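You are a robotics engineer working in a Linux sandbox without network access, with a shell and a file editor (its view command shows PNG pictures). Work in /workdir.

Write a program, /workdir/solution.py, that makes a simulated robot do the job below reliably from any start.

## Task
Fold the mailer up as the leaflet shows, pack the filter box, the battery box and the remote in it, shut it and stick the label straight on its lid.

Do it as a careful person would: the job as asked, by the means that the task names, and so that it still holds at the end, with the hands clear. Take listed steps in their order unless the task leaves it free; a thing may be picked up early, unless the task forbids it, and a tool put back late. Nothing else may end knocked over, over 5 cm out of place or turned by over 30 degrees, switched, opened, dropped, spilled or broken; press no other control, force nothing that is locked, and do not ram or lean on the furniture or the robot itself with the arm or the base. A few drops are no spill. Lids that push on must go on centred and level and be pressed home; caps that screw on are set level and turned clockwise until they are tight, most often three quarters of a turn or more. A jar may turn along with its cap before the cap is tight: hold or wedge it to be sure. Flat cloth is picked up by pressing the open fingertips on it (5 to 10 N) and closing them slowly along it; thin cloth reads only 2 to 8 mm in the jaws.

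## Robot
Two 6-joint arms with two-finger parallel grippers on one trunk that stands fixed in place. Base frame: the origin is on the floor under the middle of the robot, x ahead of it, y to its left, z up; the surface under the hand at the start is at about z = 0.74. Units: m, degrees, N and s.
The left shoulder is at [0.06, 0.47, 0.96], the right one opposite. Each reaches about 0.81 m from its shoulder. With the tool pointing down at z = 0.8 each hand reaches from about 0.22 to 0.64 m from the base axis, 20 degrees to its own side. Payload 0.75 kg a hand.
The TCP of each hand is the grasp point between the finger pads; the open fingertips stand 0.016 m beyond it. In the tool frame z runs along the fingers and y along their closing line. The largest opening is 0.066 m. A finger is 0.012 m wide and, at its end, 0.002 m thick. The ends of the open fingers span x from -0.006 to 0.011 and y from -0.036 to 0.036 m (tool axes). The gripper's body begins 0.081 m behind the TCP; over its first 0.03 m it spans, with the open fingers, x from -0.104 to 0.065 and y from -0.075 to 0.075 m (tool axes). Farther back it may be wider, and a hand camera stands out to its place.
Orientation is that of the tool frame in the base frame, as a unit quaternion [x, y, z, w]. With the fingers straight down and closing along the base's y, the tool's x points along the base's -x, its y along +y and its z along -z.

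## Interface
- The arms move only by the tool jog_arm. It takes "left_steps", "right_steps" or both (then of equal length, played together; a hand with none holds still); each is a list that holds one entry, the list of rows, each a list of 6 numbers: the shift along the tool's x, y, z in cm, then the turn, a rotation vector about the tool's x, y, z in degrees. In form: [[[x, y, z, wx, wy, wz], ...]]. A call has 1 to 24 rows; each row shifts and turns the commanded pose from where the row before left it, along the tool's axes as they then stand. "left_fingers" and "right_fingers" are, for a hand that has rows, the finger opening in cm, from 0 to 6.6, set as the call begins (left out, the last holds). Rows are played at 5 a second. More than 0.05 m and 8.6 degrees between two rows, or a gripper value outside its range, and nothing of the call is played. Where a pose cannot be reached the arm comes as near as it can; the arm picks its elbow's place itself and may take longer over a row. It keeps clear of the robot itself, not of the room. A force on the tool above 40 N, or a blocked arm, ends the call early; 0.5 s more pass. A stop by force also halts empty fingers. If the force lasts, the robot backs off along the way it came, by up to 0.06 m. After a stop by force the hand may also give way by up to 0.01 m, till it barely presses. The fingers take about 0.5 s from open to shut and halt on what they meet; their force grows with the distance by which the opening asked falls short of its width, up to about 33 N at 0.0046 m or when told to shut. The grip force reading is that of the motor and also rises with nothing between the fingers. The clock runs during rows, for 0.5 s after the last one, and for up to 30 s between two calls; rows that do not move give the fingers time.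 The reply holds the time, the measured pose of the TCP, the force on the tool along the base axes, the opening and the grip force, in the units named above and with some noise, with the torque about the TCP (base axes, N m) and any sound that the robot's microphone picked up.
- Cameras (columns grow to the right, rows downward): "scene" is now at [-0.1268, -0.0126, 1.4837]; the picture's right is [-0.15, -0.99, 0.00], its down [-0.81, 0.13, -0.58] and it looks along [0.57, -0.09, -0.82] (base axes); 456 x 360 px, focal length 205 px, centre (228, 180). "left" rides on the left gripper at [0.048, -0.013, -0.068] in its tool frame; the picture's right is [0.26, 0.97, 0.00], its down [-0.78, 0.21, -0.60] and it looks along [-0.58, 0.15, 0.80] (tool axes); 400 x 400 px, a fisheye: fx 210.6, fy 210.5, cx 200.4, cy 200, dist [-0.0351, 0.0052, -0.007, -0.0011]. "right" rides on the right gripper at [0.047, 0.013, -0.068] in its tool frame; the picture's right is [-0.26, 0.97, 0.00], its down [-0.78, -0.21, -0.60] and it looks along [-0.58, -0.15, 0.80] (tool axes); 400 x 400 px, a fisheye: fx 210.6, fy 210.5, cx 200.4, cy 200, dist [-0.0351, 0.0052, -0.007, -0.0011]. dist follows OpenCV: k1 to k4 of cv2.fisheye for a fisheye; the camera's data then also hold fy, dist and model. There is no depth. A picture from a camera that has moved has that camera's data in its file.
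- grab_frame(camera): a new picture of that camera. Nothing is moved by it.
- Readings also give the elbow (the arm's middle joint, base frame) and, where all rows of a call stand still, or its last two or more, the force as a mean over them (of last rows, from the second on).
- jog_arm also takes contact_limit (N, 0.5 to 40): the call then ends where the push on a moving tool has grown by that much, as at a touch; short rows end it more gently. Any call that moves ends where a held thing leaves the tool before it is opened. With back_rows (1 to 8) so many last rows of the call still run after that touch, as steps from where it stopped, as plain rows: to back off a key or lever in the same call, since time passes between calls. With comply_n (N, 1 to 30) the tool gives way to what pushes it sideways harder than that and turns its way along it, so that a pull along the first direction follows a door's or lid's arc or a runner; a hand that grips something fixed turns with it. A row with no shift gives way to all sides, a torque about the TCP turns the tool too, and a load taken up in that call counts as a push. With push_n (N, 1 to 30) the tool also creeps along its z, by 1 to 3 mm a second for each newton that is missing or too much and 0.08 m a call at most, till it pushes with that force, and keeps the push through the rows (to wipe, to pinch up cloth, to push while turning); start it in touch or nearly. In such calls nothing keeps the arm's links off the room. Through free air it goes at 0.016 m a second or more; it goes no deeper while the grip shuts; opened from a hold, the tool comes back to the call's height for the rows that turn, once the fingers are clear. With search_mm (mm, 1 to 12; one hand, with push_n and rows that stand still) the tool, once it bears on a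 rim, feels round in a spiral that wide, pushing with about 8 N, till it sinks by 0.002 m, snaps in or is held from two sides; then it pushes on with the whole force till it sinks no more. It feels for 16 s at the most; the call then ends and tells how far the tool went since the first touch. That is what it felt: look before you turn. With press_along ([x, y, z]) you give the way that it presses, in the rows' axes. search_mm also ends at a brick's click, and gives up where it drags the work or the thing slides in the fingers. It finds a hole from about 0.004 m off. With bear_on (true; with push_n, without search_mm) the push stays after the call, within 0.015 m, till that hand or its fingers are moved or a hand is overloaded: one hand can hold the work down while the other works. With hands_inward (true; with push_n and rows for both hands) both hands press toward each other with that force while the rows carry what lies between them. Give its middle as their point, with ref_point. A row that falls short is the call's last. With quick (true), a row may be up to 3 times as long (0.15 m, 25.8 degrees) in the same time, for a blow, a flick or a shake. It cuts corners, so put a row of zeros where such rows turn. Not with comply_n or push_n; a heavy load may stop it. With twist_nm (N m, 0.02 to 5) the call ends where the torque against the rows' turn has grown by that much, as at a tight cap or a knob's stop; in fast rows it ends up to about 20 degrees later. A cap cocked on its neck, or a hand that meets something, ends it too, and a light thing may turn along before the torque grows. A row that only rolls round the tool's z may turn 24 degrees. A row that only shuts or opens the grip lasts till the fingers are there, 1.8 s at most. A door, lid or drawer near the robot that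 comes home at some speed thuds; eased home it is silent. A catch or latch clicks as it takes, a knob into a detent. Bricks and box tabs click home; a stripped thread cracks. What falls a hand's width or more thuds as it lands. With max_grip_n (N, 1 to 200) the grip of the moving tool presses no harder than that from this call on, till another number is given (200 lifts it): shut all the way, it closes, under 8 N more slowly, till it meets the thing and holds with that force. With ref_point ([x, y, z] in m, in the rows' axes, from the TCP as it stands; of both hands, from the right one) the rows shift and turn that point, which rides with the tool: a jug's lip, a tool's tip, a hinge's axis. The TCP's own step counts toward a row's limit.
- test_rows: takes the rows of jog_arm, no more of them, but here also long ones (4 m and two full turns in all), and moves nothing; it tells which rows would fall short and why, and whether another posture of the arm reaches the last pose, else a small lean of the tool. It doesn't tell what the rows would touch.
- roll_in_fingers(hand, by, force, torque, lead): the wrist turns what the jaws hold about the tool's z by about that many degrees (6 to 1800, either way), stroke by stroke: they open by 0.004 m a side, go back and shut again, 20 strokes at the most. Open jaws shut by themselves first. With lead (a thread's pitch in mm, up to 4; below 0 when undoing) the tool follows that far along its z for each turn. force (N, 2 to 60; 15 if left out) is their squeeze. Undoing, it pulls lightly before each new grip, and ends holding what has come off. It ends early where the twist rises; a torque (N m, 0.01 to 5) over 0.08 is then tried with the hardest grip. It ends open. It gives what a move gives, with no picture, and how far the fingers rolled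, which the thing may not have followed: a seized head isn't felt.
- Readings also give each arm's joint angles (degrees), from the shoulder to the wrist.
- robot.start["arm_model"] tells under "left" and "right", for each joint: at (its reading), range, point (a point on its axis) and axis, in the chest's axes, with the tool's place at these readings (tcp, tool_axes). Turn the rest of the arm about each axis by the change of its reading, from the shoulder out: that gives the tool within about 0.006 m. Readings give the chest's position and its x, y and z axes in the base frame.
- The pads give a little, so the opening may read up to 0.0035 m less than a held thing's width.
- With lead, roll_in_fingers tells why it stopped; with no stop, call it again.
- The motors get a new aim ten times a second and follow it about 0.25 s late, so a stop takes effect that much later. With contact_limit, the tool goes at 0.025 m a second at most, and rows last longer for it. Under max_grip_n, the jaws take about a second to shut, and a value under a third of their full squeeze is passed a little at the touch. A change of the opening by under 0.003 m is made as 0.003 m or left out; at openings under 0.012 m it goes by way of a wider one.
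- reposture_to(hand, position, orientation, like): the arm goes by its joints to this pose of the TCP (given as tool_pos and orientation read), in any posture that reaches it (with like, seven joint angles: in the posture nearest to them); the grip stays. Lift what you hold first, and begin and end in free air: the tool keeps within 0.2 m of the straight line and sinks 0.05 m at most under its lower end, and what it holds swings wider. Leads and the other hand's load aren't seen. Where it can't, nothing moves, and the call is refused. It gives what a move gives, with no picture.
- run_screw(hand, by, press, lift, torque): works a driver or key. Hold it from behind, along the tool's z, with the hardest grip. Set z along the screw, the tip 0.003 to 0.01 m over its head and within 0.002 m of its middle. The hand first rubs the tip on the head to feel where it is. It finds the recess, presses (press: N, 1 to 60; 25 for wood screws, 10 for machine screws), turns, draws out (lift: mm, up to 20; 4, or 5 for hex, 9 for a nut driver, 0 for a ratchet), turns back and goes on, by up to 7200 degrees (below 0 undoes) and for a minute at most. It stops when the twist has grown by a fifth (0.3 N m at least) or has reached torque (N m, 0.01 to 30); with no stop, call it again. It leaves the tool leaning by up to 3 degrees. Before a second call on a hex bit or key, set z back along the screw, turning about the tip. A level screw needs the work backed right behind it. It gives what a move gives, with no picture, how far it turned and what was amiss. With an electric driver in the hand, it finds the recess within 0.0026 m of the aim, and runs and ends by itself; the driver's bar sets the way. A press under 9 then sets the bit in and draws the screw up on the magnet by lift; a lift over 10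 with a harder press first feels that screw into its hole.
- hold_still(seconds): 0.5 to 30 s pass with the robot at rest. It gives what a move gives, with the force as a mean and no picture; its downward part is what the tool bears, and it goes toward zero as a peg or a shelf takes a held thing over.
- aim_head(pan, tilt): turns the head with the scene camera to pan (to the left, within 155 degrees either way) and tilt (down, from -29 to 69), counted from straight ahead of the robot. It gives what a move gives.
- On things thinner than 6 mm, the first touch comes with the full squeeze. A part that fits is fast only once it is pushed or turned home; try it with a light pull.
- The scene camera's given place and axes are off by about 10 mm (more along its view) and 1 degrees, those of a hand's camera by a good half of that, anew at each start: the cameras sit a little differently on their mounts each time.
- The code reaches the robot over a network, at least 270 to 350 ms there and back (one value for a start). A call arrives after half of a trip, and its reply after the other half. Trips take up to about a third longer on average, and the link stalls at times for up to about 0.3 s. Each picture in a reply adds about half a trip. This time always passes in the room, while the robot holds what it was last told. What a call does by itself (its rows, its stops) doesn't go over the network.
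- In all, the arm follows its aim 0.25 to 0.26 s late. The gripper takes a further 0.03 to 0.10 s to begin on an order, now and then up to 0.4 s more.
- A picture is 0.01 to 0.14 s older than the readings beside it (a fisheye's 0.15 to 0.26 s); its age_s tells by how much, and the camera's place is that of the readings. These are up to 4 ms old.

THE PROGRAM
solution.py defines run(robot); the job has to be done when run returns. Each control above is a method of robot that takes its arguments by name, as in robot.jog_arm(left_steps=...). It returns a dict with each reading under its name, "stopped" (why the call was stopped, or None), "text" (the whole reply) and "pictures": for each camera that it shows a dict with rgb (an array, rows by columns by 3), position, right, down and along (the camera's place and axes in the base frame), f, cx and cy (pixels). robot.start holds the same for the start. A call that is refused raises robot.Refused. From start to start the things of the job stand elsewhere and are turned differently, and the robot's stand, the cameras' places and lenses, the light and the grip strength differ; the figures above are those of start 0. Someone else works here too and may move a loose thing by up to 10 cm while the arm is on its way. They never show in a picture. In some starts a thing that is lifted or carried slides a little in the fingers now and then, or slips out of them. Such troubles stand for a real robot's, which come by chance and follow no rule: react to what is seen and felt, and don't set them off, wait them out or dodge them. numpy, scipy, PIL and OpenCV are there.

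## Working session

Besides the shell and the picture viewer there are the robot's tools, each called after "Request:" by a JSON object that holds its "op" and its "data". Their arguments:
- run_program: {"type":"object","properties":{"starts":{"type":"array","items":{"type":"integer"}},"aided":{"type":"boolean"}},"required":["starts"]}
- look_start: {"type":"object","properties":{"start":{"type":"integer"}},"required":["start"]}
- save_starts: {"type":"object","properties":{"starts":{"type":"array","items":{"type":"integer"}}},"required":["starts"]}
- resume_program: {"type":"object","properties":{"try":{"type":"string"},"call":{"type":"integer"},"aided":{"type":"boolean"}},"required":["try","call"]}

Start 0 reads:
clock: 0.0
left_tool_pos: [0.349, 0.2309, 1.0746]
left_orientation: [0.001, 1.0, 0.003, -0.003]
left_wrist_force: [0.0, 0.7, 0.4]
left_wrist_torque: [0.03, 0.02, 0.03]
left_finger_gap: 0.066
left_finger_force: 0.0
left_joint angles: [39.6, 3.5, 0.0, 83.1, 0.0, 94.0, 39.5]
left_elbow: [0.12, 0.4211, 1.256]
right_tool_pos: [0.2879, -0.0317, 1.0451]
right_orientation: [-0.001, 1.0, -0.006, -0.003]
right_wrist_force: [-0.1, -0.3, 0.1]
right_wrist_torque: [-0.06, 0.03, -0.01]
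right_finger_gap: 0.066
right_finger_force: 0.1
right_joint angles: [62.5, 30.0, 0.0, 49.4, 0.0, 101.3, 62.4]
right_elbow: [0.1531, -0.2912, 1.1901]
chest position: [-0.0, 0.0, 0.9601]
chest axes: [[1.0, 0.0, 0.0], [0.0, 1.0, 0.0], [0.0, 0.0, 1.0]]
head pan, tilt: [-8.9, 54.7]
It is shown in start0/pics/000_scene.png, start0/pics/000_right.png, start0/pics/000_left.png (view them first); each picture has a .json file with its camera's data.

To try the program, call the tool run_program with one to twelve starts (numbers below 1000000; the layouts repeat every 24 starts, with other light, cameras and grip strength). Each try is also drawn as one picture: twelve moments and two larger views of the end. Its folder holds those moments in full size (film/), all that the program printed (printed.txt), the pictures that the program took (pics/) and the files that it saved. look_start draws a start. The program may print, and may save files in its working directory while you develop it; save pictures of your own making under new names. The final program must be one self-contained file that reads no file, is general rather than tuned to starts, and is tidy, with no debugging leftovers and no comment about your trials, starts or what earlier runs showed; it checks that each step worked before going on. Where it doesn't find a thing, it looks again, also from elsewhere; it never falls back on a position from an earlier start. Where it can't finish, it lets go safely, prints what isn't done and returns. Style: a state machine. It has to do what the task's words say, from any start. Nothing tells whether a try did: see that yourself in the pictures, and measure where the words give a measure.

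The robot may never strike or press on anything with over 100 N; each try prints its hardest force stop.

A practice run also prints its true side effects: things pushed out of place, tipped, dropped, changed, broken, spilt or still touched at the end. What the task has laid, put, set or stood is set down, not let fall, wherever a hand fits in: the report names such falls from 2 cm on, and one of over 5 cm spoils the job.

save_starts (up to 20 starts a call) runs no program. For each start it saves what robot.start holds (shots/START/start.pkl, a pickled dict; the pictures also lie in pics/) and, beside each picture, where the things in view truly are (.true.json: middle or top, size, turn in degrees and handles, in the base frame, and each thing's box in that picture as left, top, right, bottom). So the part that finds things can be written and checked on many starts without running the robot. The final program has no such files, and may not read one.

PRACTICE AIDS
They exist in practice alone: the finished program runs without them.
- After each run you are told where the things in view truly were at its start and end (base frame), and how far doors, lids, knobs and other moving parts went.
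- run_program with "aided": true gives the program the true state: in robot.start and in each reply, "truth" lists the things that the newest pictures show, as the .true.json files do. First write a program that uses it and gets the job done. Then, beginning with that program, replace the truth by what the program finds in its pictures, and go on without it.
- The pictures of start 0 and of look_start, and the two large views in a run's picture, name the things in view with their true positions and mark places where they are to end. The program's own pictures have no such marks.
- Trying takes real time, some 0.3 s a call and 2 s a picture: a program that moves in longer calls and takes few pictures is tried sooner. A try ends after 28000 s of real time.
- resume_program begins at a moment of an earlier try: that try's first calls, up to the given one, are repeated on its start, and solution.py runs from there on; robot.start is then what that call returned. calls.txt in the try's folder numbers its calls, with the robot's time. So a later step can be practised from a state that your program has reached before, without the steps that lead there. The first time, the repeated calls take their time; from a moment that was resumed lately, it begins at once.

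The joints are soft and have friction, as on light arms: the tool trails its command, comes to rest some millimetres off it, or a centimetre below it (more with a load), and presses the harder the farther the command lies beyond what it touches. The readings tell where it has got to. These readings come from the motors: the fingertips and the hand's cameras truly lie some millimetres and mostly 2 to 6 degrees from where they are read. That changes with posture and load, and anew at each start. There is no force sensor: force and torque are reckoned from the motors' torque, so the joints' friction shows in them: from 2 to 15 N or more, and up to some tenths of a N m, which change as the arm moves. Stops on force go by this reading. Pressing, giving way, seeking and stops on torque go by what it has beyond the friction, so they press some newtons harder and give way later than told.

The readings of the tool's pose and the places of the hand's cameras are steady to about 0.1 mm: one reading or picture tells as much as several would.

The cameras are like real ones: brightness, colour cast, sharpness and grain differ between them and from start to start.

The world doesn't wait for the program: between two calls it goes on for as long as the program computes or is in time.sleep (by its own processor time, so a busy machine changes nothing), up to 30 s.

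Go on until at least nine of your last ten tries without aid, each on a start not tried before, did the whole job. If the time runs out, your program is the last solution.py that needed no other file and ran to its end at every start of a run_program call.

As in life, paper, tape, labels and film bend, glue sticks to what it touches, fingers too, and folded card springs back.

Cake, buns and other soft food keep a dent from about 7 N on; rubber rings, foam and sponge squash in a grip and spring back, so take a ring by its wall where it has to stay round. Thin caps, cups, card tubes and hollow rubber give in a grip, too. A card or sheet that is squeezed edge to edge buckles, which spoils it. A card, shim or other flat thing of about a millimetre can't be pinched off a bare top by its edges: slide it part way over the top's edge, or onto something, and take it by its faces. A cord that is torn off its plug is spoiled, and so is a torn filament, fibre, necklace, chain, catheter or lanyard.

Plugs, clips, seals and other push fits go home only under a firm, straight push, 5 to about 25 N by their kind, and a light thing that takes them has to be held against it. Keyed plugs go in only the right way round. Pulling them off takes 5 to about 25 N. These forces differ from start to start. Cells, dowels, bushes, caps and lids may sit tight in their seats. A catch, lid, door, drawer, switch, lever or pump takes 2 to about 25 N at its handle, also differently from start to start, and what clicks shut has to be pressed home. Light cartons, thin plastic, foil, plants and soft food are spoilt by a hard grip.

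```bash
cd /workdir; ls -laR . | head -50; cat start0/pics/*.json; nproc; free -g; python3 -c "import cv2, scipy, numpy; print(cv2.__version__, scipy.__version__, numpy.__version__)"
```

```text
.:
total 16
drwxr-xr-x  4 agent agent 4096 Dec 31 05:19 .
drwxr-xr-x 22 root  root  4096 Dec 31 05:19 ..
drwxr-xr-x  2 agent agent 4096 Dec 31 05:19 pics
drwxr-xr-x  3 agent agent 4096 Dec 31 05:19 start0

./pics:
total 8
drwxr-xr-x 2 agent agent 4096 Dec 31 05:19 .
drwxr-xr-x 4 agent agent 4096 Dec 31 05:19 ..

./start0:
total 12
drwxr-xr-x 3 agent agent 4096 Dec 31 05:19 .
drwxr-xr-x 4 agent agent 4096 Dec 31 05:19 ..
drwxr-xr-x 2 agent agent 4096 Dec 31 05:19 pics

./start0/pics:
total 768
drwxr-xr-x 2 agent agent   4096 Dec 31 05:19 .
drwxr-xr-x 3 agent agent   4096 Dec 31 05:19 ..
-rw-r--r-- 1 agent agent    274 Jan  1  1970 000_left.json
-rw-r--r-- 1 agent agent 259719 Jan  1  1970 000_left.png
-rw-r--r-- 1 agent agent    276 Jan  1  1970 000_right.json
-rw-r--r-- 1 agent agent 228810 Jan  1  1970 000_right.png
-rw-r--r-- 1 agent agent    199 Jan  1  1970 000_scene.json
-rw-r--r-- 1 agent agent 272317 Jan  1  1970 000_scene.png
{"position": [0.3021, 0.2181, 1.1425], "right": [-0.2542, 0.9671, 0.0086], "down": [0.7807, 0.1999, 0.592], "along": [0.5707, 0.1572, -0.8059], "f": 210.6, "cx": 200.4, "cy": 200.0, "fy": 210.5, "dist": [-0.0351, 0.0052, -0.007, -0.0011], "model": "fisheye", "age_s": 0.228}{"position": [0.2417, -0.0185, 1.1131], "right": [0.2552, 0.9668, -0.0122], "down": [0.7795, -0.1983, 0.5941], "along": [0.572, -0.1611, -0.8043], "f": 210.6, "cx": 200.4, "cy": 200.0, "fy": 210.5, "dist": [-0.0351, 0.0052, -0.007, -0.0011], "model": "fisheye", "age_s": 0.18}{"position": [-0.1268, -0.0126, 1.4837], "right": [-0.1547, -0.988, 0.0], "down": [-0.806, 0.1262, -0.5783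], "along": [0.5713, -0.0895, -0.8158], "f": 204.7, "cx": 228.0, "cy": 180.0, "age_s": 0.028}2
               total        used        free      shared  buff/cache   available
Mem:               3           0           3           0           0           3
Swap:              0           0           0
4.12.0 1.16.1 2.3.5
```

View /workdir/start0/pics/000_scene.png

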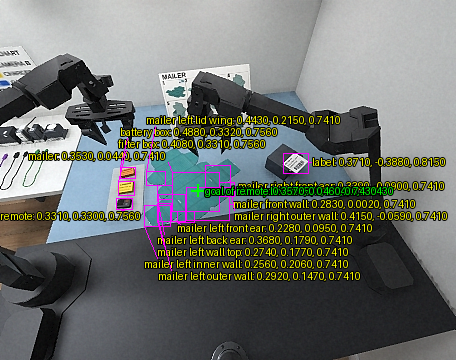

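View /workdir/start0/pics/000_right.png

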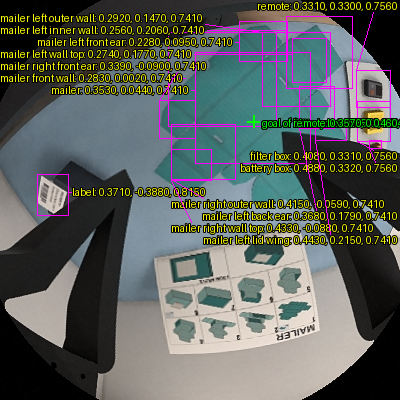

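View /workdir/start0/pics/000_left.png

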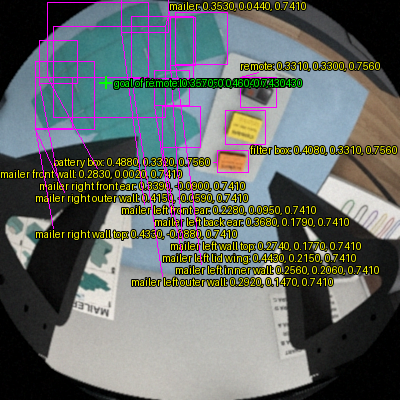

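Request:
{"op": "save_starts", "data": {"starts": [0,1,2,3,4,5,6,7,8,9,10,11]}}

```text
shots/0: start.pkl, pics/000_scene.true.json, pics/000_right.true.json, pics/000_left.true.json
shots/1: start.pkl, pics/000_scene.true.json, pics/000_right.true.json, pics/000_left.true.json
shots/2: start.pkl, pics/000_scene.true.json, pics/000_right.true.json, pics/000_left.true.json
shots/3: start.pkl, pics/000_scene.true.json, pics/000_right.true.json, pics/000_left.true.json
shots/4: start.pkl, pics/000_scene.true.json, pics/000_right.true.json, pics/000_left.true.json
shots/5: start.pkl, pics/000_scene.true.json, pics/000_right.true.json, pics/000_left.true.json
shots/6: start.pkl, pics/000_scene.true.json, pics/000_right.true.json, pics/000_left.true.json
shots/7: start.pkl, pics/000_scene.true.json, pics/000_right.true.json, pics/000_left.true.json
shots/8: start.pkl, pics/000_scene.true.json, pics/000_right.true.json, pics/000_left.true.json
shots/9: start.pkl, pics/000_scene.true.json, pics/000_right.true.json, pics/000_left.true.json
shots/10: start.pkl, pics/000_scene.true.json, pics/000_right.true.json, pics/000_left.true.json
shots/11: start.pkl, pics/000_scene.true.json, pics/000_right.true.json, pics/000_left.true.json
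```

Request:
{"op": "look_start", "data": {"start": 1}}

```text
clock: 0.0
left_tool_pos: [0.3886, 0.3308, 1.0389]
left_orientation: [0.001, 1.0, 0.003, -0.004]
left_wrist_force: [0.8, -0.2, 0.0]
left_wrist_torque: [-0.02, -0.01, 0.05]
left_finger_gap: 0.0659
left_finger_force: 0.0
left_joint angles: [23.0, 0.1, 0.0, 94.0, -0.1, 86.6, 22.8]
left_elbow: [0.1149, 0.4471, 1.2601]
right_tool_pos: [0.3494, -0.0589, 1.0372]
right_orientation: [-0.001, 1.0, -0.006, -0.004]
right_wrist_force: [1.4, 2.0, 1.3]
right_wrist_torque: [-0.04, -0.03, 0.02]
right_finger_gap: 0.0659
right_finger_force: 0.1
right_joint angles: [54.9, 32.3, 0.0, 47.0, 0.0, 101.5, 54.7]
right_elbow: [0.1809, -0.2979, 1.182]
chest position: [-0.0001, 0.0001, 0.9601]
chest axes: [[1.0, 0.0, 0.0], [0.0, 1.0, 0.0], [0.0, 0.0, 1.0]]
head pan, tilt: [-4.0, 56.4]
pictures: runs/002_start1/pics/000_scene.png, runs/002_start1/pics/000_right.png, runs/002_start1/pics/000_left.png
```

```bash
cd /workdir; ls -R shots/0; python3 -c "
import json
d=json.load(open('shots/0/pics/000_scene.true.json'))
print(type(d))
for x in d if isinstance(d,list) else d.items(): print(x)
import pickle
s=pickle.load(open('shots/0/start.pkl','rb'))
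for k,v in s.items():
    if k!='pictures': print(k,v)
for k,v in s['pictures'].items(): print(k,{a:(b if a!='rgb' else b.shape) for a,b in v.items()})
"
```

```text
shots/0:
pics
start.pkl

shots/0/pics:
000_left.json
000_left.png
000_left.true.json
000_right.json
000_right.png
000_right.true.json
000_scene.json
000_scene.png
000_scene.true.json
<class 'dict'>
('time_s', 0.0)
('things', [{'name': 'mailer', 'centre': [0.353, 0.044, 0.741], 'size': [0.176, 0.103, 0.003], 'yaw': -59.0, 'tilt': 0, 'foot_top_z': [0.74, 0.743], 'box': [172, 172, 219, 211]}, {'name': 'filter box', 'centre': [0.408, 0.331, 0.756], 'size': [0.058, 0.05, 0.016], 'yaw': -89.0, 'tilt': 0, 'foot_top_z': [0.748, 0.764], 'box': [118, 181, 134, 195]}, {'name': 'mailer inside', 'top': [0.357, 0.046, 0.743], 'size': [0.132, 0.076], 'yaw': -59.0}, {'name': 'battery box', 'centre': [0.488, 0.332, 0.756], 'size': [0.056, 0.036, 0.017], 'yaw': -82.0, 'tilt': 0, 'foot_top_z': [0.748, 0.765], 'box': [120, 167, 135, 178]}, {'name': 'remote', 'centre': [0.331, 0.33, 0.756], 'size': [0.054, 0.038, 0.017], 'yaw': -95.0, 'tilt': 0, 'foot_top_z': [0.748, 0.765], 'box': [116, 198, 132, 209]}, {'name': 'label', 'centre': [0.371, -0.388, 0.815], 'size': [0.09, 0.07, 0.0], 'yaw': -54.0, 'tilt': 0, 'foot_top_z': [0.815, 0.816], 'box': [283, 153, 308, 173]}, {'name': 'mailer front wall', 'centre': [0.283, 0.002, 0.741], 'moves': 'turns', 'axis': [-0.51, 0.86, 0.0], 'pivot': [0.309, 0.018, 0.741], 'now': 0.0, 'shut_open': [90.0, 0.0], 'box': [186, 187, 229, 220]}, {'name': 'mailer right front ear', 'centre': [0.339, -0.09, 0.741], 'handles': [[0.351, -0.102, 0.741]], 'moves': 'turns', 'axis': [-0.86, -0.51, 0.0], 'pivot': [0.325, -0.071, 0.741], 'now': -0.0, 'shut_open': [90.0, 0.0], 'box': [219, 182, 234, 196]}, {'name':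 'mailer right outer wall', 'centre': [0.415, -0.059, 0.741], 'moves': 'turns', 'axis': [-0.86, -0.51, 0.0], 'pivot': [0.399, -0.031, 0.741], 'now': -0.0, 'shut_open': [90.0, 0.0], 'box': [205, 165, 230, 187]}, {'name': 'mailer left front ear', 'centre': [0.228, 0.095, 0.741], 'handles': [[0.223, 0.111, 0.741]], 'moves': 'turns', 'axis': [0.86, 0.51, 0.0], 'pivot': [0.238, 0.074, 0.741], 'now': -0.0, 'shut_open': [90.0, 0.0], 'box': [177, 211, 194, 222]}, {'name': 'mailer left back ear', 'centre': [0.368, 0.179, 0.741], 'handles': [[0.356, 0.191, 0.741]], 'moves': 'turns', 'axis': [0.86, 0.51, 0.0], 'pivot': [0.382, 0.16, 0.741], 'now': 0.0, 'shut_open': [90.0, 0.0], 'box': [157, 185, 172, 199]}, {'name': 'mailer right wall top', 'centre': [0.433, -0.088, 0.741], 'moves': 'turns', 'axis': [-0.86, -0.51, 0.0], 'pivot': [0.431, -0.085, 0.741], 'now': -0.0, 'shut_open': [90.0, 0.0]}, {'name': 'mailer left wall top', 'centre': [0.274, 0.177, 0.741], 'moves': 'turns', 'axis': [0.86, 0.51, 0.0], 'pivot': [0.276, 0.174, 0.741], 'now': -0.0, 'shut_open': [90.0, 0.0], 'box': [157, 203, 171, 221]}, {'name': 'mailer left lid wing', 'centre': [0.443, 0.215, 0.741], 'handles': [[0.439, 0.239, 0.741]], 'moves': 'turns', 'axis': [0.86, 0.51, 0.0], 'pivot': [0.453, 0.194, 0.741], 'now': 0.0, 'shut_open': [90.0, 0.0], 'box': [146, 171, 165, 185]}, {'name': 'mailer left inner wall', 'centre': [0.256, 0.206, 0.741], 'handles': [[0.244, 0.226, 0.741]], 'moves': 'turns', 'axis': [0.86, 0.51, 0.0], 'pivot': [0.272, 0.18, 0.741], 'now': -0.0, 'shut_open': [90.0, 0.0], 'box': [144, 205, 170, 226]}, {'name': 'mailer left outer wall', 'centre': [0.292, 0.147, 0.741], 'moves': 'turns', 'axis': [0.86, 0.51, 0.0], 'pivot': [0.308, 0.12, 0.741], 'now': -0.0, 'shut_open': [90.0, 0.0], 'box': [158, 194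, 185, 221]}])
stopped None
text clock: 0.0
left_tool_pos: [0.349, 0.2309, 1.0746]
left_orientation: [0.001, 1.0, 0.003, -0.003]
left_wrist_force: [0.0, 0.7, 0.4]
left_wrist_torque: [0.03, 0.02, 0.03]
left_finger_gap: 0.066
left_finger_force: 0.0
left_joint angles: [39.6, 3.5, 0.0, 83.1, 0.0, 94.0, 39.5]
left_elbow: [0.12, 0.4211, 1.256]
right_tool_pos: [0.2879, -0.0317, 1.0451]
right_orientation: [-0.001, 1.0, -0.006, -0.003]
right_wrist_force: [-0.1, -0.3, 0.1]
right_wrist_torque: [-0.06, 0.03, -0.01]
right_finger_gap: 0.066
right_finger_force: 0.1
right_joint angles: [62.5, 30.0, 0.0, 49.4, 0.0, 101.3, 62.4]
right_elbow: [0.1531, -0.2912, 1.1901]
chest position: [-0.0, 0.0, 0.9601]
chest axes: [[1.0, 0.0, 0.0], [0.0, 1.0, 0.0], [0.0, 0.0, 1.0]]
head pan, tilt: [-8.9, 54.7]
clock 0.0
left_tool_pos [0.349, 0.2309, 1.0746]
left_orientation [0.001, 1.0, 0.003, -0.003]
left_wrist_force [0.0, 0.7, 0.4]
left_wrist_torque [0.03, 0.02, 0.03]
left_finger_gap 0.066
left_finger_force 0.0
left_joint angles [39.6, 3.5, 0.0, 83.1, 0.0, 94.0, 39.5]
left_elbow [0.12, 0.4211, 1.256]
right_tool_pos [0.2879, -0.0317, 1.0451]
right_orientation [-0.001, 1.0, -0.006, -0.003]
right_wrist_force [-0.1, -0.3, 0.1]
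right_wrist_torque [-0.06, 0.03, -0.01]
right_finger_gap 0.066
right_finger_force 0.1
right_joint angles [62.5, 30.0, 0.0, 49.4, 0.0, 101.3, 62.4]
right_elbow [0.1531, -0.2912, 1.1901]
chest position [-0.0, 0.0, 0.9601]
chest axes [[1.0, 0.0, 0.0], [0.0, 1.0, 0.0], [0.0, 0.0, 1.0]]
head pan, tilt [-8.9, 54.7]
arm_model {'left': {'at': [39.6, 3.45, 0.0, 83.07, 0.02, 94.05, 39.49], 'range': [[-175.0, 175.0], [-104.0, 70.0], [0.0, 0.0], [2.0, 178.0], [-175.0, 175.0], [-105.0, 126.0], [-175.0, 175.0]], 'point': [[0.06, 0.47, -0.048], [0.06, 0.47, 0.0], [0.06, 0.47, 0.0], [0.1197, 0.4206, 0.2959], [0.2735, 0.2934, 0.308], [0.3505, 0.2297, 0.3141], [0.3496, 0.2304, 0.2094]], 'axis': [[0.0, 0.0, -1.0], [0.6374, 0.7705, 0.0], [0.0, 0.0, 0.0], [0.6374, 0.7705, 0.0], [-0.7691, 0.6362, -0.0607], [0.6374, 0.7705, -0.0003], [0.0078, -0.0061, 1.0]], 'slides': [False, False, False, False, False, False, False], 'tcp': [0.349, 0.231, 0.1144], 'tool_axes': [[-1.0, 0.0011, 0.007], [0.0011, 1.0, 0.0061], [-0.007, 0.0061, -1.0]]}, 'right': {'at': [62.52, 30.03, 0.0, 49.45, 0.0, 101.28, 62.38], 'range': [[-175.0, 175.0], [-104.0, 70.0], [0.0, 0.0], [2.0, 178.0], [-175.0, 175.0], [-105.0, 126.0], [-175.0, 175.0]], 'point': [[0.06, -0.47, -0.0481], [0.06, -0.47, 0.0], [0.06, -0.47, 0.0], [0.1531, -0.2911, 0.2299], [0.2438, -0.1166, 0.2664], [0.2892, -0.0294, 0.2847], [0.2885, -0.0306, 0.1799]], 'axis': [[0.0, 0.0, 1.0], [-0.8872, 0.4615, 0.0], [0.0, 0.0, 0.0], [-0.8872, 0.4615, 0.0], [0.4537, 0.8723, 0.1825], [-0.8872, 0.4615, 0.0], [-0.0061, -0.0118, -0.9999]], 'slides': [False, False, False, False, False, False, False], 'tcp': [0.288, -0.0317, 0.085], 'tool_axes': [[-1.0, -0.0015, 0.0054], [-0.0016, 0.9999, -0.0118], [-0.0053, -0.0118, -0.9999]]}}
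scene {'position': array([-0.1268, -0.0126,  1.4837]), 'right': array([-0.1547, -0.988 ,  0.    ]), 'down': array([-0.806 ,  0.1262, -0.5783]), 'along': array([ 0.5713, -0.0895, -0.8158]), 'f': 204.7, 'cx': 228.0, 'cy': 180.0, 'age_s': 0.028, 'rgb': (360, 456, 3)}
right {'position': array([ 0.2417, -0.0185,  1.1131]), 'right': array([ 0.2552,  0.9668, -0.0122]), 'down': array([ 0.7795, -0.1983,  0.5941]), 'along': array([ 0.572 , -0.1611, -0.8043]), 'f': 210.6, 'cx': 200.4, 'cy': 200.0, 'fy': 210.5, 'dist': array([-0.0351,  0.0052, -0.007 , -0.0011]), 'model': 'fisheye', 'age_s': 0.18, 'rgb': (400, 400, 3)}
left {'position': array([0.3021, 0.2181, 1.1425]), 'right': array([-0.2542,  0.9671,  0.0086]), 'down': array([0.7807, 0.1999, 0.592 ]), 'along': array([ 0.5707,  0.1572, -0.8059]), 'f': 210.6, 'cx': 200.4, 'cy': 200.0, 'fy': 210.5, 'dist': array([-0.0351,  0.0052, -0.007 , -0.0011]), 'model': 'fisheye', 'age_s': 0.228, 'rgb': (400, 400, 3)}
```

Request:
{"op": "save_starts", "data": {"starts": [12,13,14,15,16,17,18,19,20,21,22,23]}}

```text
shots/12: start.pkl, pics/000_scene.true.json, pics/000_right.true.json, pics/000_left.true.json
shots/13: start.pkl, pics/000_scene.true.json, pics/000_right.true.json, pics/000_left.true.json
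shots/14: start.pkl, pics/000_scene.true.json, pics/000_right.true.json, pics/000_left.true.json
shots/15: start.pkl, pics/000_scene.true.json, pics/000_right.true.json, pics/000_left.true.json
shots/16: start.pkl, pics/000_scene.true.json, pics/000_right.true.json, pics/000_left.true.json
shots/17: start.pkl, pics/000_scene.true.json, pics/000_right.true.json, pics/000_left.true.json
shots/18: start.pkl, pics/000_scene.true.json, pics/000_right.true.json, pics/000_left.true.json
shots/19: start.pkl, pics/000_scene.true.json, pics/000_right.true.json, pics/000_left.true.json
shots/20: start.pkl, pics/000_scene.true.json, pics/000_right.true.json, pics/000_left.true.json
shots/21: start.pkl, pics/000_scene.true.json, pics/000_right.true.json, pics/000_left.true.json
shots/22: start.pkl, pics/000_scene.true.json, pics/000_right.true.json, pics/000_left.true.json
shots/23: start.pkl, pics/000_scene.true.json, pics/000_right.true.json, pics/000_left.true.json
```

```bash
cd /workdir; mkdir -p tools viz; python3 -c "
import json,pickle,numpy as np,cv2
ims=[]
for s in range(24):
    d=pickle.load(open(f'shots/{s}/start.pkl','rb'))
    ims.append(d['pictures']['scene']['rgb'][...,::-1].copy())
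    cv2.putText(ims[-1],str(s),(5,20),0,0.7,(0,0,255),2)
    T={}
    for c in ['scene','left','right']:
        for t in json.load(open(f'shots/{s}/pics/000_{c}.true.json'))['things']: T[t['name']]=t
    print(s,d['head pan, tilt'])
    for n in ['mailer','mailer inside','filter box','battery box','remote','label']:
        if n in T: t=T[n]; print('   ',n,t.get('centre',t.get('top')),t['size'],t['yaw'],t.get('tilt'))
    print('   ',[n for n in T if not n.startswith('mailer') and n not in ['filter box','battery box','remote','label']])
for k in range(2):
    cv2.imwrite(f'viz/all{k}.png',np.vstack([np.hstack(ims[k*12+r*4:k*12+r*4+4]) for r in range(3)]))
"
```

```text
0 [-8.9, 54.7]
    mailer [0.353, 0.044, 0.741] [0.176, 0.103, 0.003] -59.0 0
    mailer inside [0.357, 0.046, 0.743] [0.132, 0.076] -59.0 None
    filter box [0.408, 0.331, 0.756] [0.058, 0.05, 0.016] -89.0 0
    battery box [0.488, 0.332, 0.756] [0.056, 0.036, 0.017] -82.0 0
    remote [0.331, 0.33, 0.756] [0.054, 0.038, 0.017] -95.0 0
    label [0.371, -0.388, 0.815] [0.09, 0.07, 0.0] -54.0 0
    []
1 [-4.0, 56.4]
    mailer [0.331, -0.032, 0.741] [0.176, 0.103, 0.003] -65.0 0
    mailer inside [0.334, -0.03, 0.743] [0.132, 0.076] -65.0 None
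    filter box [0.373, 0.343, 0.756] [0.058, 0.05, 0.016] -130.0 0
    battery box [0.433, 0.29, 0.756] [0.056, 0.036, 0.017] -124.0 0
    remote [0.315, 0.393, 0.756] [0.054, 0.038, 0.017] -137.0 0
    label [0.379, -0.392, 0.815] [0.09, 0.07, 0.0] -63.0 0
    ['order board']
2 [-1.1, 63.8]
    mailer [0.347, 0.01, 0.741] [0.176, 0.103, 0.003] -69.0 0
    mailer inside [0.351, 0.011, 0.743] [0.132, 0.076] -69.0 None
    filter box [0.444, 0.343, 0.756] [0.058, 0.05, 0.016] 108.0 0
    battery box [0.368, 0.319, 0.756] [0.056, 0.036, 0.017] 115.0 0
    remote [0.518, 0.367, 0.756] [0.054, 0.038, 0.017] 102.0 0
    label [0.389, -0.322, 0.815] [0.09, 0.07, 0.0] -76.0 0
    ['order board']
3 [-1.1, 62.8]
    mailer [0.324, -0.023, 0.741] [0.176, 0.103, 0.003] -57.0 0
    mailer inside [0.327, -0.02, 0.743] [0.132, 0.076] -57.0 None
    filter box [0.379, 0.301, 0.756] [0.058, 0.05, 0.016] -97.0 0
    battery box [0.459, 0.291, 0.756] [0.056, 0.036, 0.017] -91.0 0
    remote [0.303, 0.312, 0.756] [0.054, 0.038, 0.017] -104.0 0
    label [0.335, -0.422, 0.815] [0.09, 0.07, 0.0] -92.0 0
    ['order board']
4 [1.5, 50.6]
    mailer [0.355, -0.018, 0.741] [0.176, 0.103, 0.003] -63.0 0
    mailer inside [0.359, -0.016, 0.743] [0.132, 0.076] -63.0 None
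    filter box [0.461, 0.347, 0.756] [0.058, 0.05, 0.016] 139.0 0
    battery box [0.408, 0.286, 0.756] [0.056, 0.036, 0.017] 146.0 0
    remote [0.512, 0.404, 0.756] [0.054, 0.038, 0.017] 133.0 0
    label [0.3, -0.369, 0.815] [0.09, 0.07, 0.0] -98.0 0
    ['order board']
5 [-1.8, 52.0]
    mailer [0.349, -0.001, 0.742] [0.176, 0.103, 0.003] -90.0 0
    mailer inside [0.353, -0.001, 0.743] [0.132, 0.076] -90.0 None
    filter box [0.467, 0.324, 0.756] [0.058, 0.05, 0.016] -74.0 0
    battery box [0.544, 0.345, 0.757] [0.056, 0.036, 0.017] -68.0 0
    remote [0.393, 0.303, 0.757] [0.054, 0.038, 0.017] -81.0 0
    label [0.306, -0.354, 0.815] [0.09, 0.07, 0.0] -90.0 0
    []
6 [-12.4, 50.7]
    mailer [0.328, -0.081, 0.741] [0.176, 0.103, 0.003] -72.0 0
    mailer inside [0.331, -0.08, 0.743] [0.132, 0.076] -72.0 None
    filter box [0.369, 0.25, 0.756] [0.058, 0.05, 0.016] 72.0 0
    battery box [0.293, 0.276, 0.756] [0.056, 0.036, 0.017] 78.0 0
    remote [0.441, 0.225, 0.756] [0.054, 0.038, 0.017] 65.0 0
    label [0.323, -0.501, 0.815] [0.09, 0.07, 0.0] -80.0 0
    ['order board']
7 [-5.8, 61.0]
    mailer [0.32, -0.005, 0.741] [0.176, 0.103, 0.003] -62.0 0
    mailer inside [0.324, -0.003, 0.743] [0.132, 0.076] -62.0 None
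    filter box [0.412, 0.323, 0.756] [0.058, 0.05, 0.016] -81.0 0
    battery box [0.491, 0.335, 0.756] [0.056, 0.036, 0.017] -74.0 0
    remote [0.336, 0.311, 0.756] [0.054, 0.038, 0.017] -87.0 0
    label [0.373, -0.392, 0.815] [0.09, 0.07, 0.0] -91.0 0
    []
8 [-15.3, 58.7]
    mailer [0.35, -0.162, 0.741] [0.176, 0.103, 0.003] -64.0 0
    mailer inside [0.354, -0.161, 0.743] [0.132, 0.076] -64.0 None
    filter box [0.411, 0.181, 0.756] [0.058, 0.05, 0.016] -105.0 0
    battery box [0.488, 0.16, 0.756] [0.056, 0.036, 0.017] -98.0 0
    remote [0.337, 0.202, 0.756] [0.054, 0.038, 0.017] -111.0 0
    label [0.322, -0.478, 0.815] [0.09, 0.07, 0.0] -81.0 0
    ['order board']
9 [-10.5, 65.0]
    mailer [0.297, -0.018, 0.741] [0.176, 0.103, 0.003] -125.0 0
    mailer inside [0.301, -0.02, 0.743] [0.132, 0.076] -125.0 None
    filter box [0.359, 0.268, 0.756] [0.058, 0.05, 0.016] 88.0 0
    battery box [0.279, 0.272, 0.756] [0.056, 0.036, 0.017] 94.0 0
    remote [0.436, 0.264, 0.756] [0.054, 0.038, 0.017] 81.0 0
    label [0.328, -0.378, 0.815] [0.09, 0.07, 0.0] -72.0 0
    ['order board']
10 [-3.0, 48.2]
    mailer [0.349, -0.006, 0.741] [0.176, 0.103, 0.003] -100.0 0
    mailer inside [0.353, -0.006, 0.743] [0.132, 0.076] -100.0 None
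    filter box [0.429, 0.337, 0.756] [0.058, 0.05, 0.016] -110.0 0
    battery box [0.504, 0.309, 0.756] [0.056, 0.036, 0.017] -103.0 0
    remote [0.357, 0.364, 0.756] [0.054, 0.038, 0.017] -116.0 0
    label [0.375, -0.331, 0.815] [0.09, 0.07, 0.0] -122.0 0
    ['order board']
11 [-5.9, 59.6]
    mailer [0.331, -0.056, 0.741] [0.176, 0.103, 0.003] -89.0 0
    mailer inside [0.335, -0.056, 0.743] [0.132, 0.076] -89.0 None
    filter box [0.424, 0.338, 0.756] [0.058, 0.05, 0.016] 163.0 0
    battery box [0.401, 0.262, 0.756] [0.056, 0.036, 0.017] 170.0 0
    remote [0.447, 0.412, 0.756] [0.054, 0.038, 0.017] 157.0 0
    label [0.311, -0.388, 0.815] [0.09, 0.07, 0.0] -56.0 0
    []
12 [-7.0, 53.5]
    mailer [0.272, -0.048, 0.741] [0.176, 0.103, 0.003] -97.0 0
    mailer inside [0.276, -0.048, 0.743] [0.132, 0.076] -97.0 None
    filter box [0.378, 0.32, 0.756] [0.058, 0.05, 0.016] 69.0 0
    battery box [0.303, 0.348, 0.756] [0.056, 0.036, 0.017] 76.0 0
    remote [0.449, 0.292, 0.756] [0.054, 0.038, 0.017] 63.0 0
    label [0.323, -0.321, 0.815] [0.09, 0.07, 0.0] -75.0 0
    ['order board']
13 [-12.2, 61.7]
    mailer [0.351, -0.056, 0.741] [0.176, 0.103, 0.003] -53.0 0
    mailer inside [0.354, -0.054, 0.743] [0.132, 0.076] -53.0 None
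    filter box [0.434, 0.244, 0.756] [0.058, 0.05, 0.016] 97.0 0
    battery box [0.355, 0.234, 0.756] [0.056, 0.036, 0.017] 104.0 0
    remote [0.511, 0.253, 0.756] [0.054, 0.038, 0.017] 91.0 0
    label [0.34, -0.462, 0.815] [0.09, 0.07, 0.0] -106.0 0
    ['order board']
14 [5.5, 55.6]
    mailer [0.35, -0.061, 0.741] [0.176, 0.103, 0.003] -71.0 0
    mailer inside [0.354, -0.06, 0.743] [0.132, 0.076] -71.0 None
    filter box [0.363, 0.312, 0.756] [0.058, 0.05, 0.016] -104.0 0
    battery box [0.44, 0.293, 0.756] [0.056, 0.036, 0.017] -97.0 0
    remote [0.288, 0.331, 0.756] [0.054, 0.038, 0.017] -110.0 0
    label [0.325, -0.332, 0.815] [0.09, 0.07, 0.0] -107.0 0
    ['order board']
15 [-9.0, 54.3]
    mailer [0.343, 0.038, 0.741] [0.176, 0.103, 0.003] -122.0 0
    mailer inside [0.347, 0.036, 0.743] [0.132, 0.076] -122.0 None
    filter box [0.383, 0.348, 0.756] [0.058, 0.05, 0.016] -79.0 0
    battery box [0.461, 0.363, 0.756] [0.056, 0.036, 0.017] -72.0 0
    remote [0.307, 0.333, 0.756] [0.054, 0.038, 0.017] -85.0 0
    label [0.318, -0.374, 0.815] [0.09, 0.07, 0.0] -81.0 0
    ['order board']
16 [-3.4, 56.4]
    mailer [0.329, 0.024, 0.741] [0.176, 0.103, 0.003] -93.0 0
    mailer inside [0.333, 0.024, 0.743] [0.132, 0.076] -93.0 None
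    filter box [0.383, 0.342, 0.756] [0.058, 0.05, 0.016] -105.0 0
    battery box [0.46, 0.321, 0.756] [0.056, 0.036, 0.017] -98.0 0
    remote [0.309, 0.361, 0.756] [0.054, 0.038, 0.017] -111.0 0
    label [0.335, -0.388, 0.815] [0.09, 0.07, 0.0] -80.0 0
    ['order board']
17 [-14.6, 47.9]
    mailer [0.328, -0.048, 0.741] [0.176, 0.103, 0.003] -72.0 0
    mailer inside [0.332, -0.047, 0.743] [0.132, 0.076] -72.0 None
    filter box [0.407, 0.234, 0.756] [0.058, 0.05, 0.016] -96.0 0
    battery box [0.487, 0.225, 0.756] [0.056, 0.036, 0.017] -90.0 0
    remote [0.331, 0.243, 0.756] [0.054, 0.038, 0.017] -103.0 0
    label [0.379, -0.434, 0.815] [0.09, 0.07, 0.0] -94.0 0
    ['order board']
18 [1.8, 45.8]
    mailer [0.354, -0.057, 0.741] [0.176, 0.103, 0.003] -74.0 0
    mailer inside [0.357, -0.056, 0.743] [0.132, 0.076] -74.0 None
    filter box [0.398, 0.3, 0.756] [0.058, 0.05, 0.016] 48.0 0
    battery box [0.339, 0.354, 0.756] [0.056, 0.036, 0.017] 55.0 0
    remote [0.455, 0.248, 0.756] [0.054, 0.038, 0.017] 42.0 0
    label [0.317, -0.408, 0.815] [0.09, 0.07, 0.0] -83.0 0
    ['order board']
19 [1.1, 63.8]
    mailer [0.39, -0.066, 0.741] [0.176, 0.103, 0.003] -125.0 0
    mailer inside [0.393, -0.069, 0.743] [0.132, 0.076] -125.0 None
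    filter box [0.42, 0.343, 0.756] [0.058, 0.05, 0.016] -68.0 0
    battery box [0.494, 0.372, 0.756] [0.056, 0.036, 0.017] -61.0 0
    remote [0.348, 0.314, 0.756] [0.054, 0.038, 0.017] -74.0 0
    label [0.388, -0.356, 0.815] [0.09, 0.07, 0.0] -96.0 0
    ['order board']
20 [-11.4, 57.3]
    mailer [0.324, -0.07, 0.741] [0.176, 0.103, 0.003] -95.0 0
    mailer inside [0.328, -0.07, 0.743] [0.132, 0.076] -95.0 None
    filter box [0.398, 0.291, 0.756] [0.058, 0.05, 0.016] -77.0 0
    battery box [0.477, 0.308, 0.756] [0.056, 0.036, 0.017] -71.0 0
    remote [0.323, 0.274, 0.756] [0.054, 0.038, 0.017] -84.0 0
    label [0.359, -0.431, 0.815] [0.09, 0.07, 0.0] -108.0 0
    []
21 [-4.2, 61.0]
    mailer [0.301, -0.033, 0.741] [0.176, 0.103, 0.003] -125.0 0
    mailer inside [0.305, -0.035, 0.743] [0.132, 0.076] -125.0 None
    filter box [0.402, 0.295, 0.756] [0.058, 0.05, 0.016] 59.0 0
    battery box [0.334, 0.337, 0.756] [0.056, 0.036, 0.017] 66.0 0
    remote [0.468, 0.256, 0.756] [0.054, 0.038, 0.017] 53.0 0
    label [0.323, -0.404, 0.815] [0.09, 0.07, 0.0] -125.0 0
    []
22 [-12.2, 67.0]
    mailer [0.361, -0.007, 0.741] [0.176, 0.103, 0.003] -87.0 0
    mailer inside [0.365, -0.007, 0.743] [0.132, 0.076] -87.0 None
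    filter box [0.445, 0.322, 0.756] [0.058, 0.05, 0.016] -89.0 0
    battery box [0.525, 0.322, 0.756] [0.056, 0.036, 0.017] -83.0 0
    remote [0.368, 0.321, 0.756] [0.054, 0.038, 0.017] -96.0 0
    label [0.338, -0.363, 0.815] [0.09, 0.07, 0.0] -108.0 0
    ['order board']
23 [3.8, 66.5]
    mailer [0.343, -0.048, 0.741] [0.176, 0.103, 0.003] -112.0 0
    mailer inside [0.347, -0.049, 0.743] [0.132, 0.076] -112.0 None
    filter box [0.388, 0.356, 0.756] [0.058, 0.05, 0.016] 13.0 0
    battery box [0.371, 0.434, 0.756] [0.056, 0.036, 0.017] 19.0 0
    remote [0.404, 0.281, 0.756] [0.054, 0.038, 0.017] 6.0 0
    label [0.402, -0.36, 0.815] [0.09, 0.07, 0.0] -53.0 0
    ['order board']
```

View /workdir/viz/all0.png

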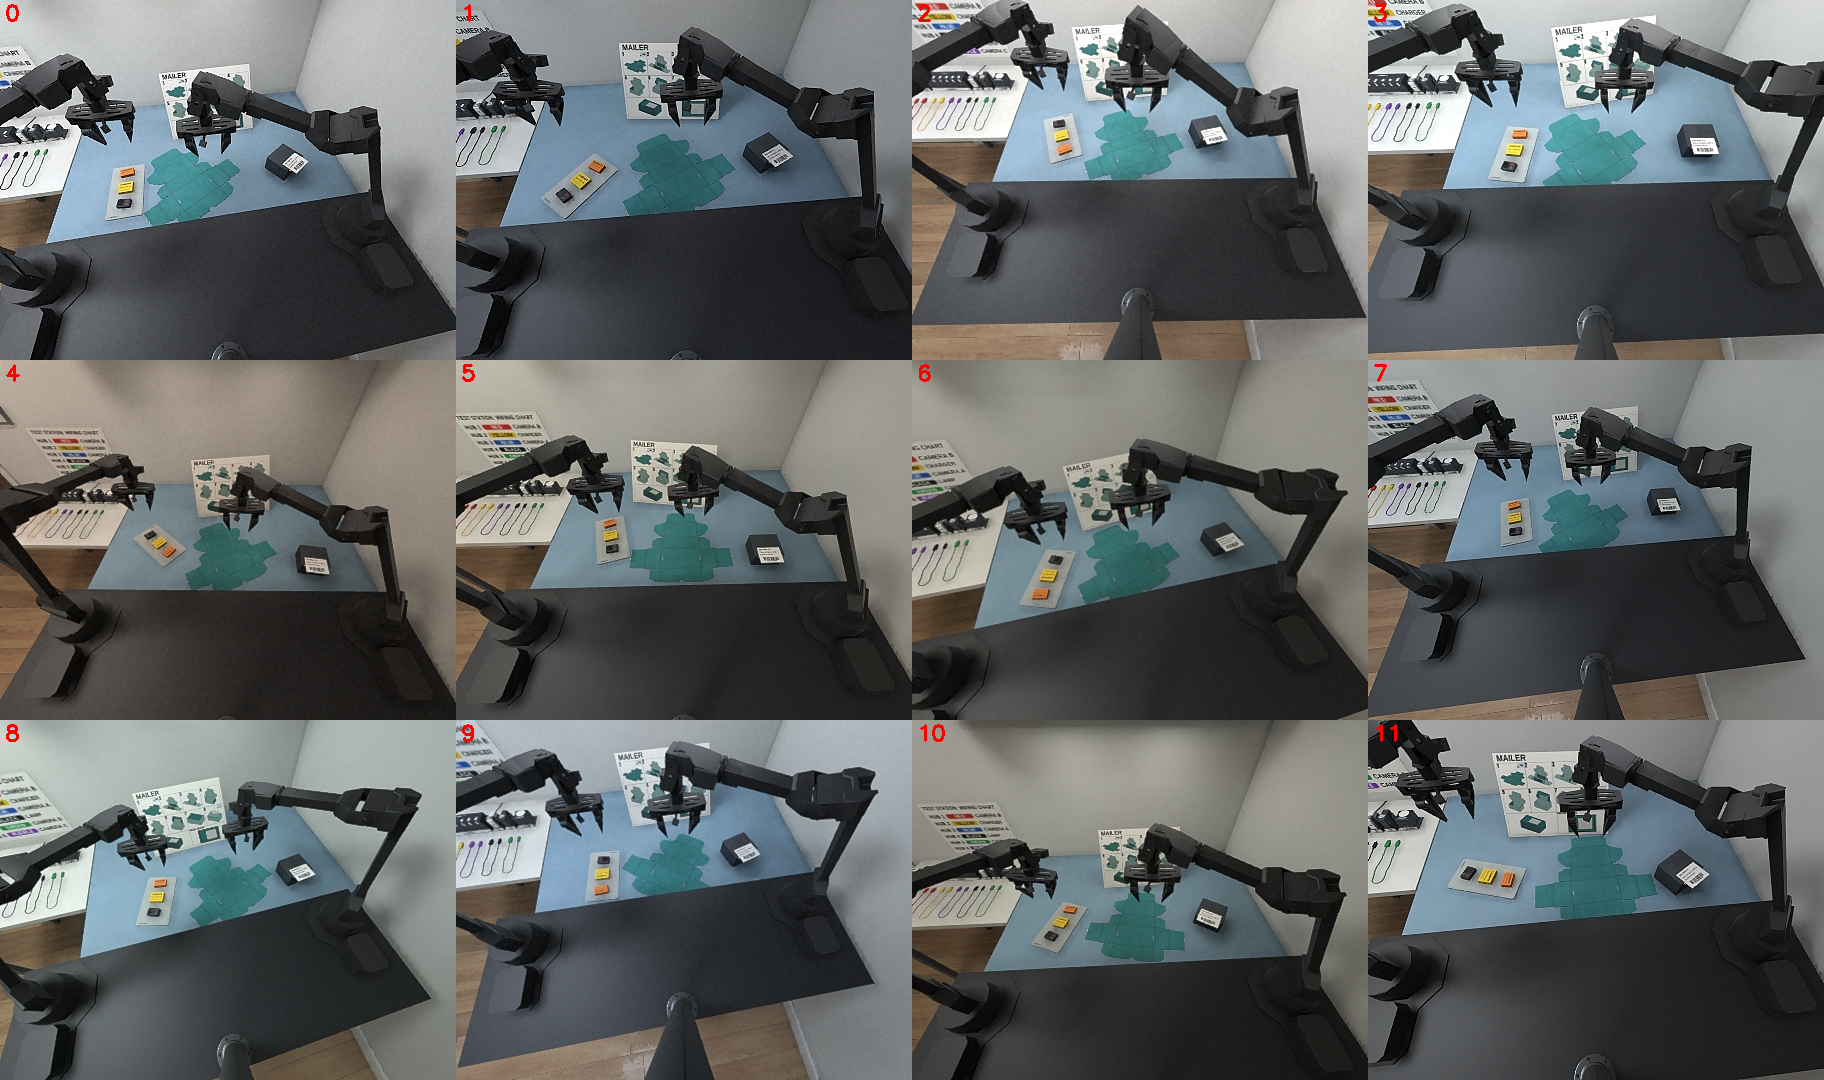

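```bash
cd /workdir; python3 -c "
import json,pickle,numpy as np,cv2
from collections import defaultdict
A=defaultdict(list)
np.set_printoptions(precision=1,suppress=True,linewidth=200)
for s in range(24):
    T={}
    for c in ['scene','left','right']:
        for t in json.load(open(f'shots/{s}/pics/000_{c}.true.json'))['things']: T[t['name']]=t
    m=T['mailer']; a=np.radians(m['yaw']+90); R=np.array([[np.cos(a),-np.sin(a),0],[np.sin(a),np.cos(a),0],[0,0,1]]); o=np.array(m['centre'])
    for n,t in T.items():
        if 'pivot' in t:
            h=t.get('handles',[o])
            A[n].append(np.r_[R.T@(t['centre']-o)*1000,R.T@(t['pivot']-o)*1000,R.T@t['axis'],R.T@(h[0]-o)*1000,t['shut_open'],t['now'],len(h)])
    if s==1: print(T['order board'])
for n in sorted(A): print(n.ljust(28),len(A[n]),np.mean(A[n],0))
d=pickle.load(open('shots/5/start.pkl','rb'))
im=np.hstack([cv2.resize(d['pictures'][c]['rgb'][::-1,::-1,::-1],None,fx=2.3,fy=2.3,interpolation=cv2.INTER_CUBIC) for c in ['left','right']])
cv2.imwrite('viz/a.png',im)
"
```

```text
{'name': 'order board', 'centre': [0.369, 0.346, 0.744], 'size': [0.14, 0.26, 0.008], 'yaw': -131.0, 'tilt': 0, 'foot_top_z': [0.74, 0.748], 'box': [302, 0, 424, 164]}
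mailer back wall             18 [83.2 -0.1 -0.1 51.5 -0.1 -0.1 -0.  -1.   0.   0.   0.   0.  90.   0.   0.   1. ]
mailer front wall            23 [-82.6   0.2   0.  -51.6   0.1   0.    0.    1.    0.    0.    0.    0.   90.    0.    0.    1. ]
mailer left back ear         15 [ 81.7 107.3   0.   83.9  84.8   0.    1.   -0.    0.   78.1 124.3   0.   90.    0.    0.    1. ]
mailer left front ear        12 [-81.3 107.9   0.  -83.6  85.3   0.    1.   -0.    0.  -77.6 124.7   0.   90.    0.    0.    1. ]
mailer left inner wall       14 [  0.3 188.9  -0.1   0.5 158.1   0.    1.   -0.    0.    0.3 212.2  -0.1  90.    0.    0.    1. ]
mailer left lid wing         9 [164.5 100.    0.  163.   76.7   0.    1.   -0.    0.  174.2 122.8   0.   90.    0.    0.    1. ]
mailer left outer wall       16 [  0.2 120.2   0.    0.2  88.2   0.    1.   -0.    0.    0.    0.    0.   90.    0.    0.    1. ]
mailer left wall top         13 [  0.2 154.8   0.    0.3 151.3   0.    1.   -0.    0.    0.    0.    0.   90.    0.    0.    1. ]
mailer lid                   9 [164.3  -0.3  -0.1 114.3  -0.1  -0.1  -0.   -1.    0.    0.    0.    0.   90.    0.    0.    1. ]
mailer right back ear        17 [  81.3 -107.7   -0.1   83.7  -85.2   -0.1   -1.     0.     0.    77.4 -124.7   -0.1   90.     0.     0.     1. ]
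mailer right front ear       19 [ -81.9 -107.3    0.   -83.9  -84.6    0.    -1.     0.     0.   -78.  -124.1    0.    90.     0.     0.     1. ]
mailer right inner wall      10 [  -0.4 -188.7    0.    -0.3 -158.     0.    -1.     0.     0.    -0.5 -212.1    0.    90.     0.     0.     1. ]
mailer right lid wing        5 [ 163.5 -101.3    0.   162.2  -77.9    0.    -1.     0.     0.   173.2 -124.2    0.    90.     0.     0.     1. ]
mailer right outer wall      22 [  -0.3 -119.9    0.    -0.2  -88.2    0.    -1.     0.     0.     0.     0.     0.    90.     0.     0.     1. ]
mailer right wall top        18 [  -0.4 -154.9    0.    -0.4 -151.2    0.    -1.     0.     0.     0.     0.     0.    90.     0.     0.     1. ]
mailer tuck flap             2 [241.8   0.4   0.  213.8   0.6   0.    0.   -1.    0.  261.9   0.8   0.   90.    0.    0.    1. ]
```

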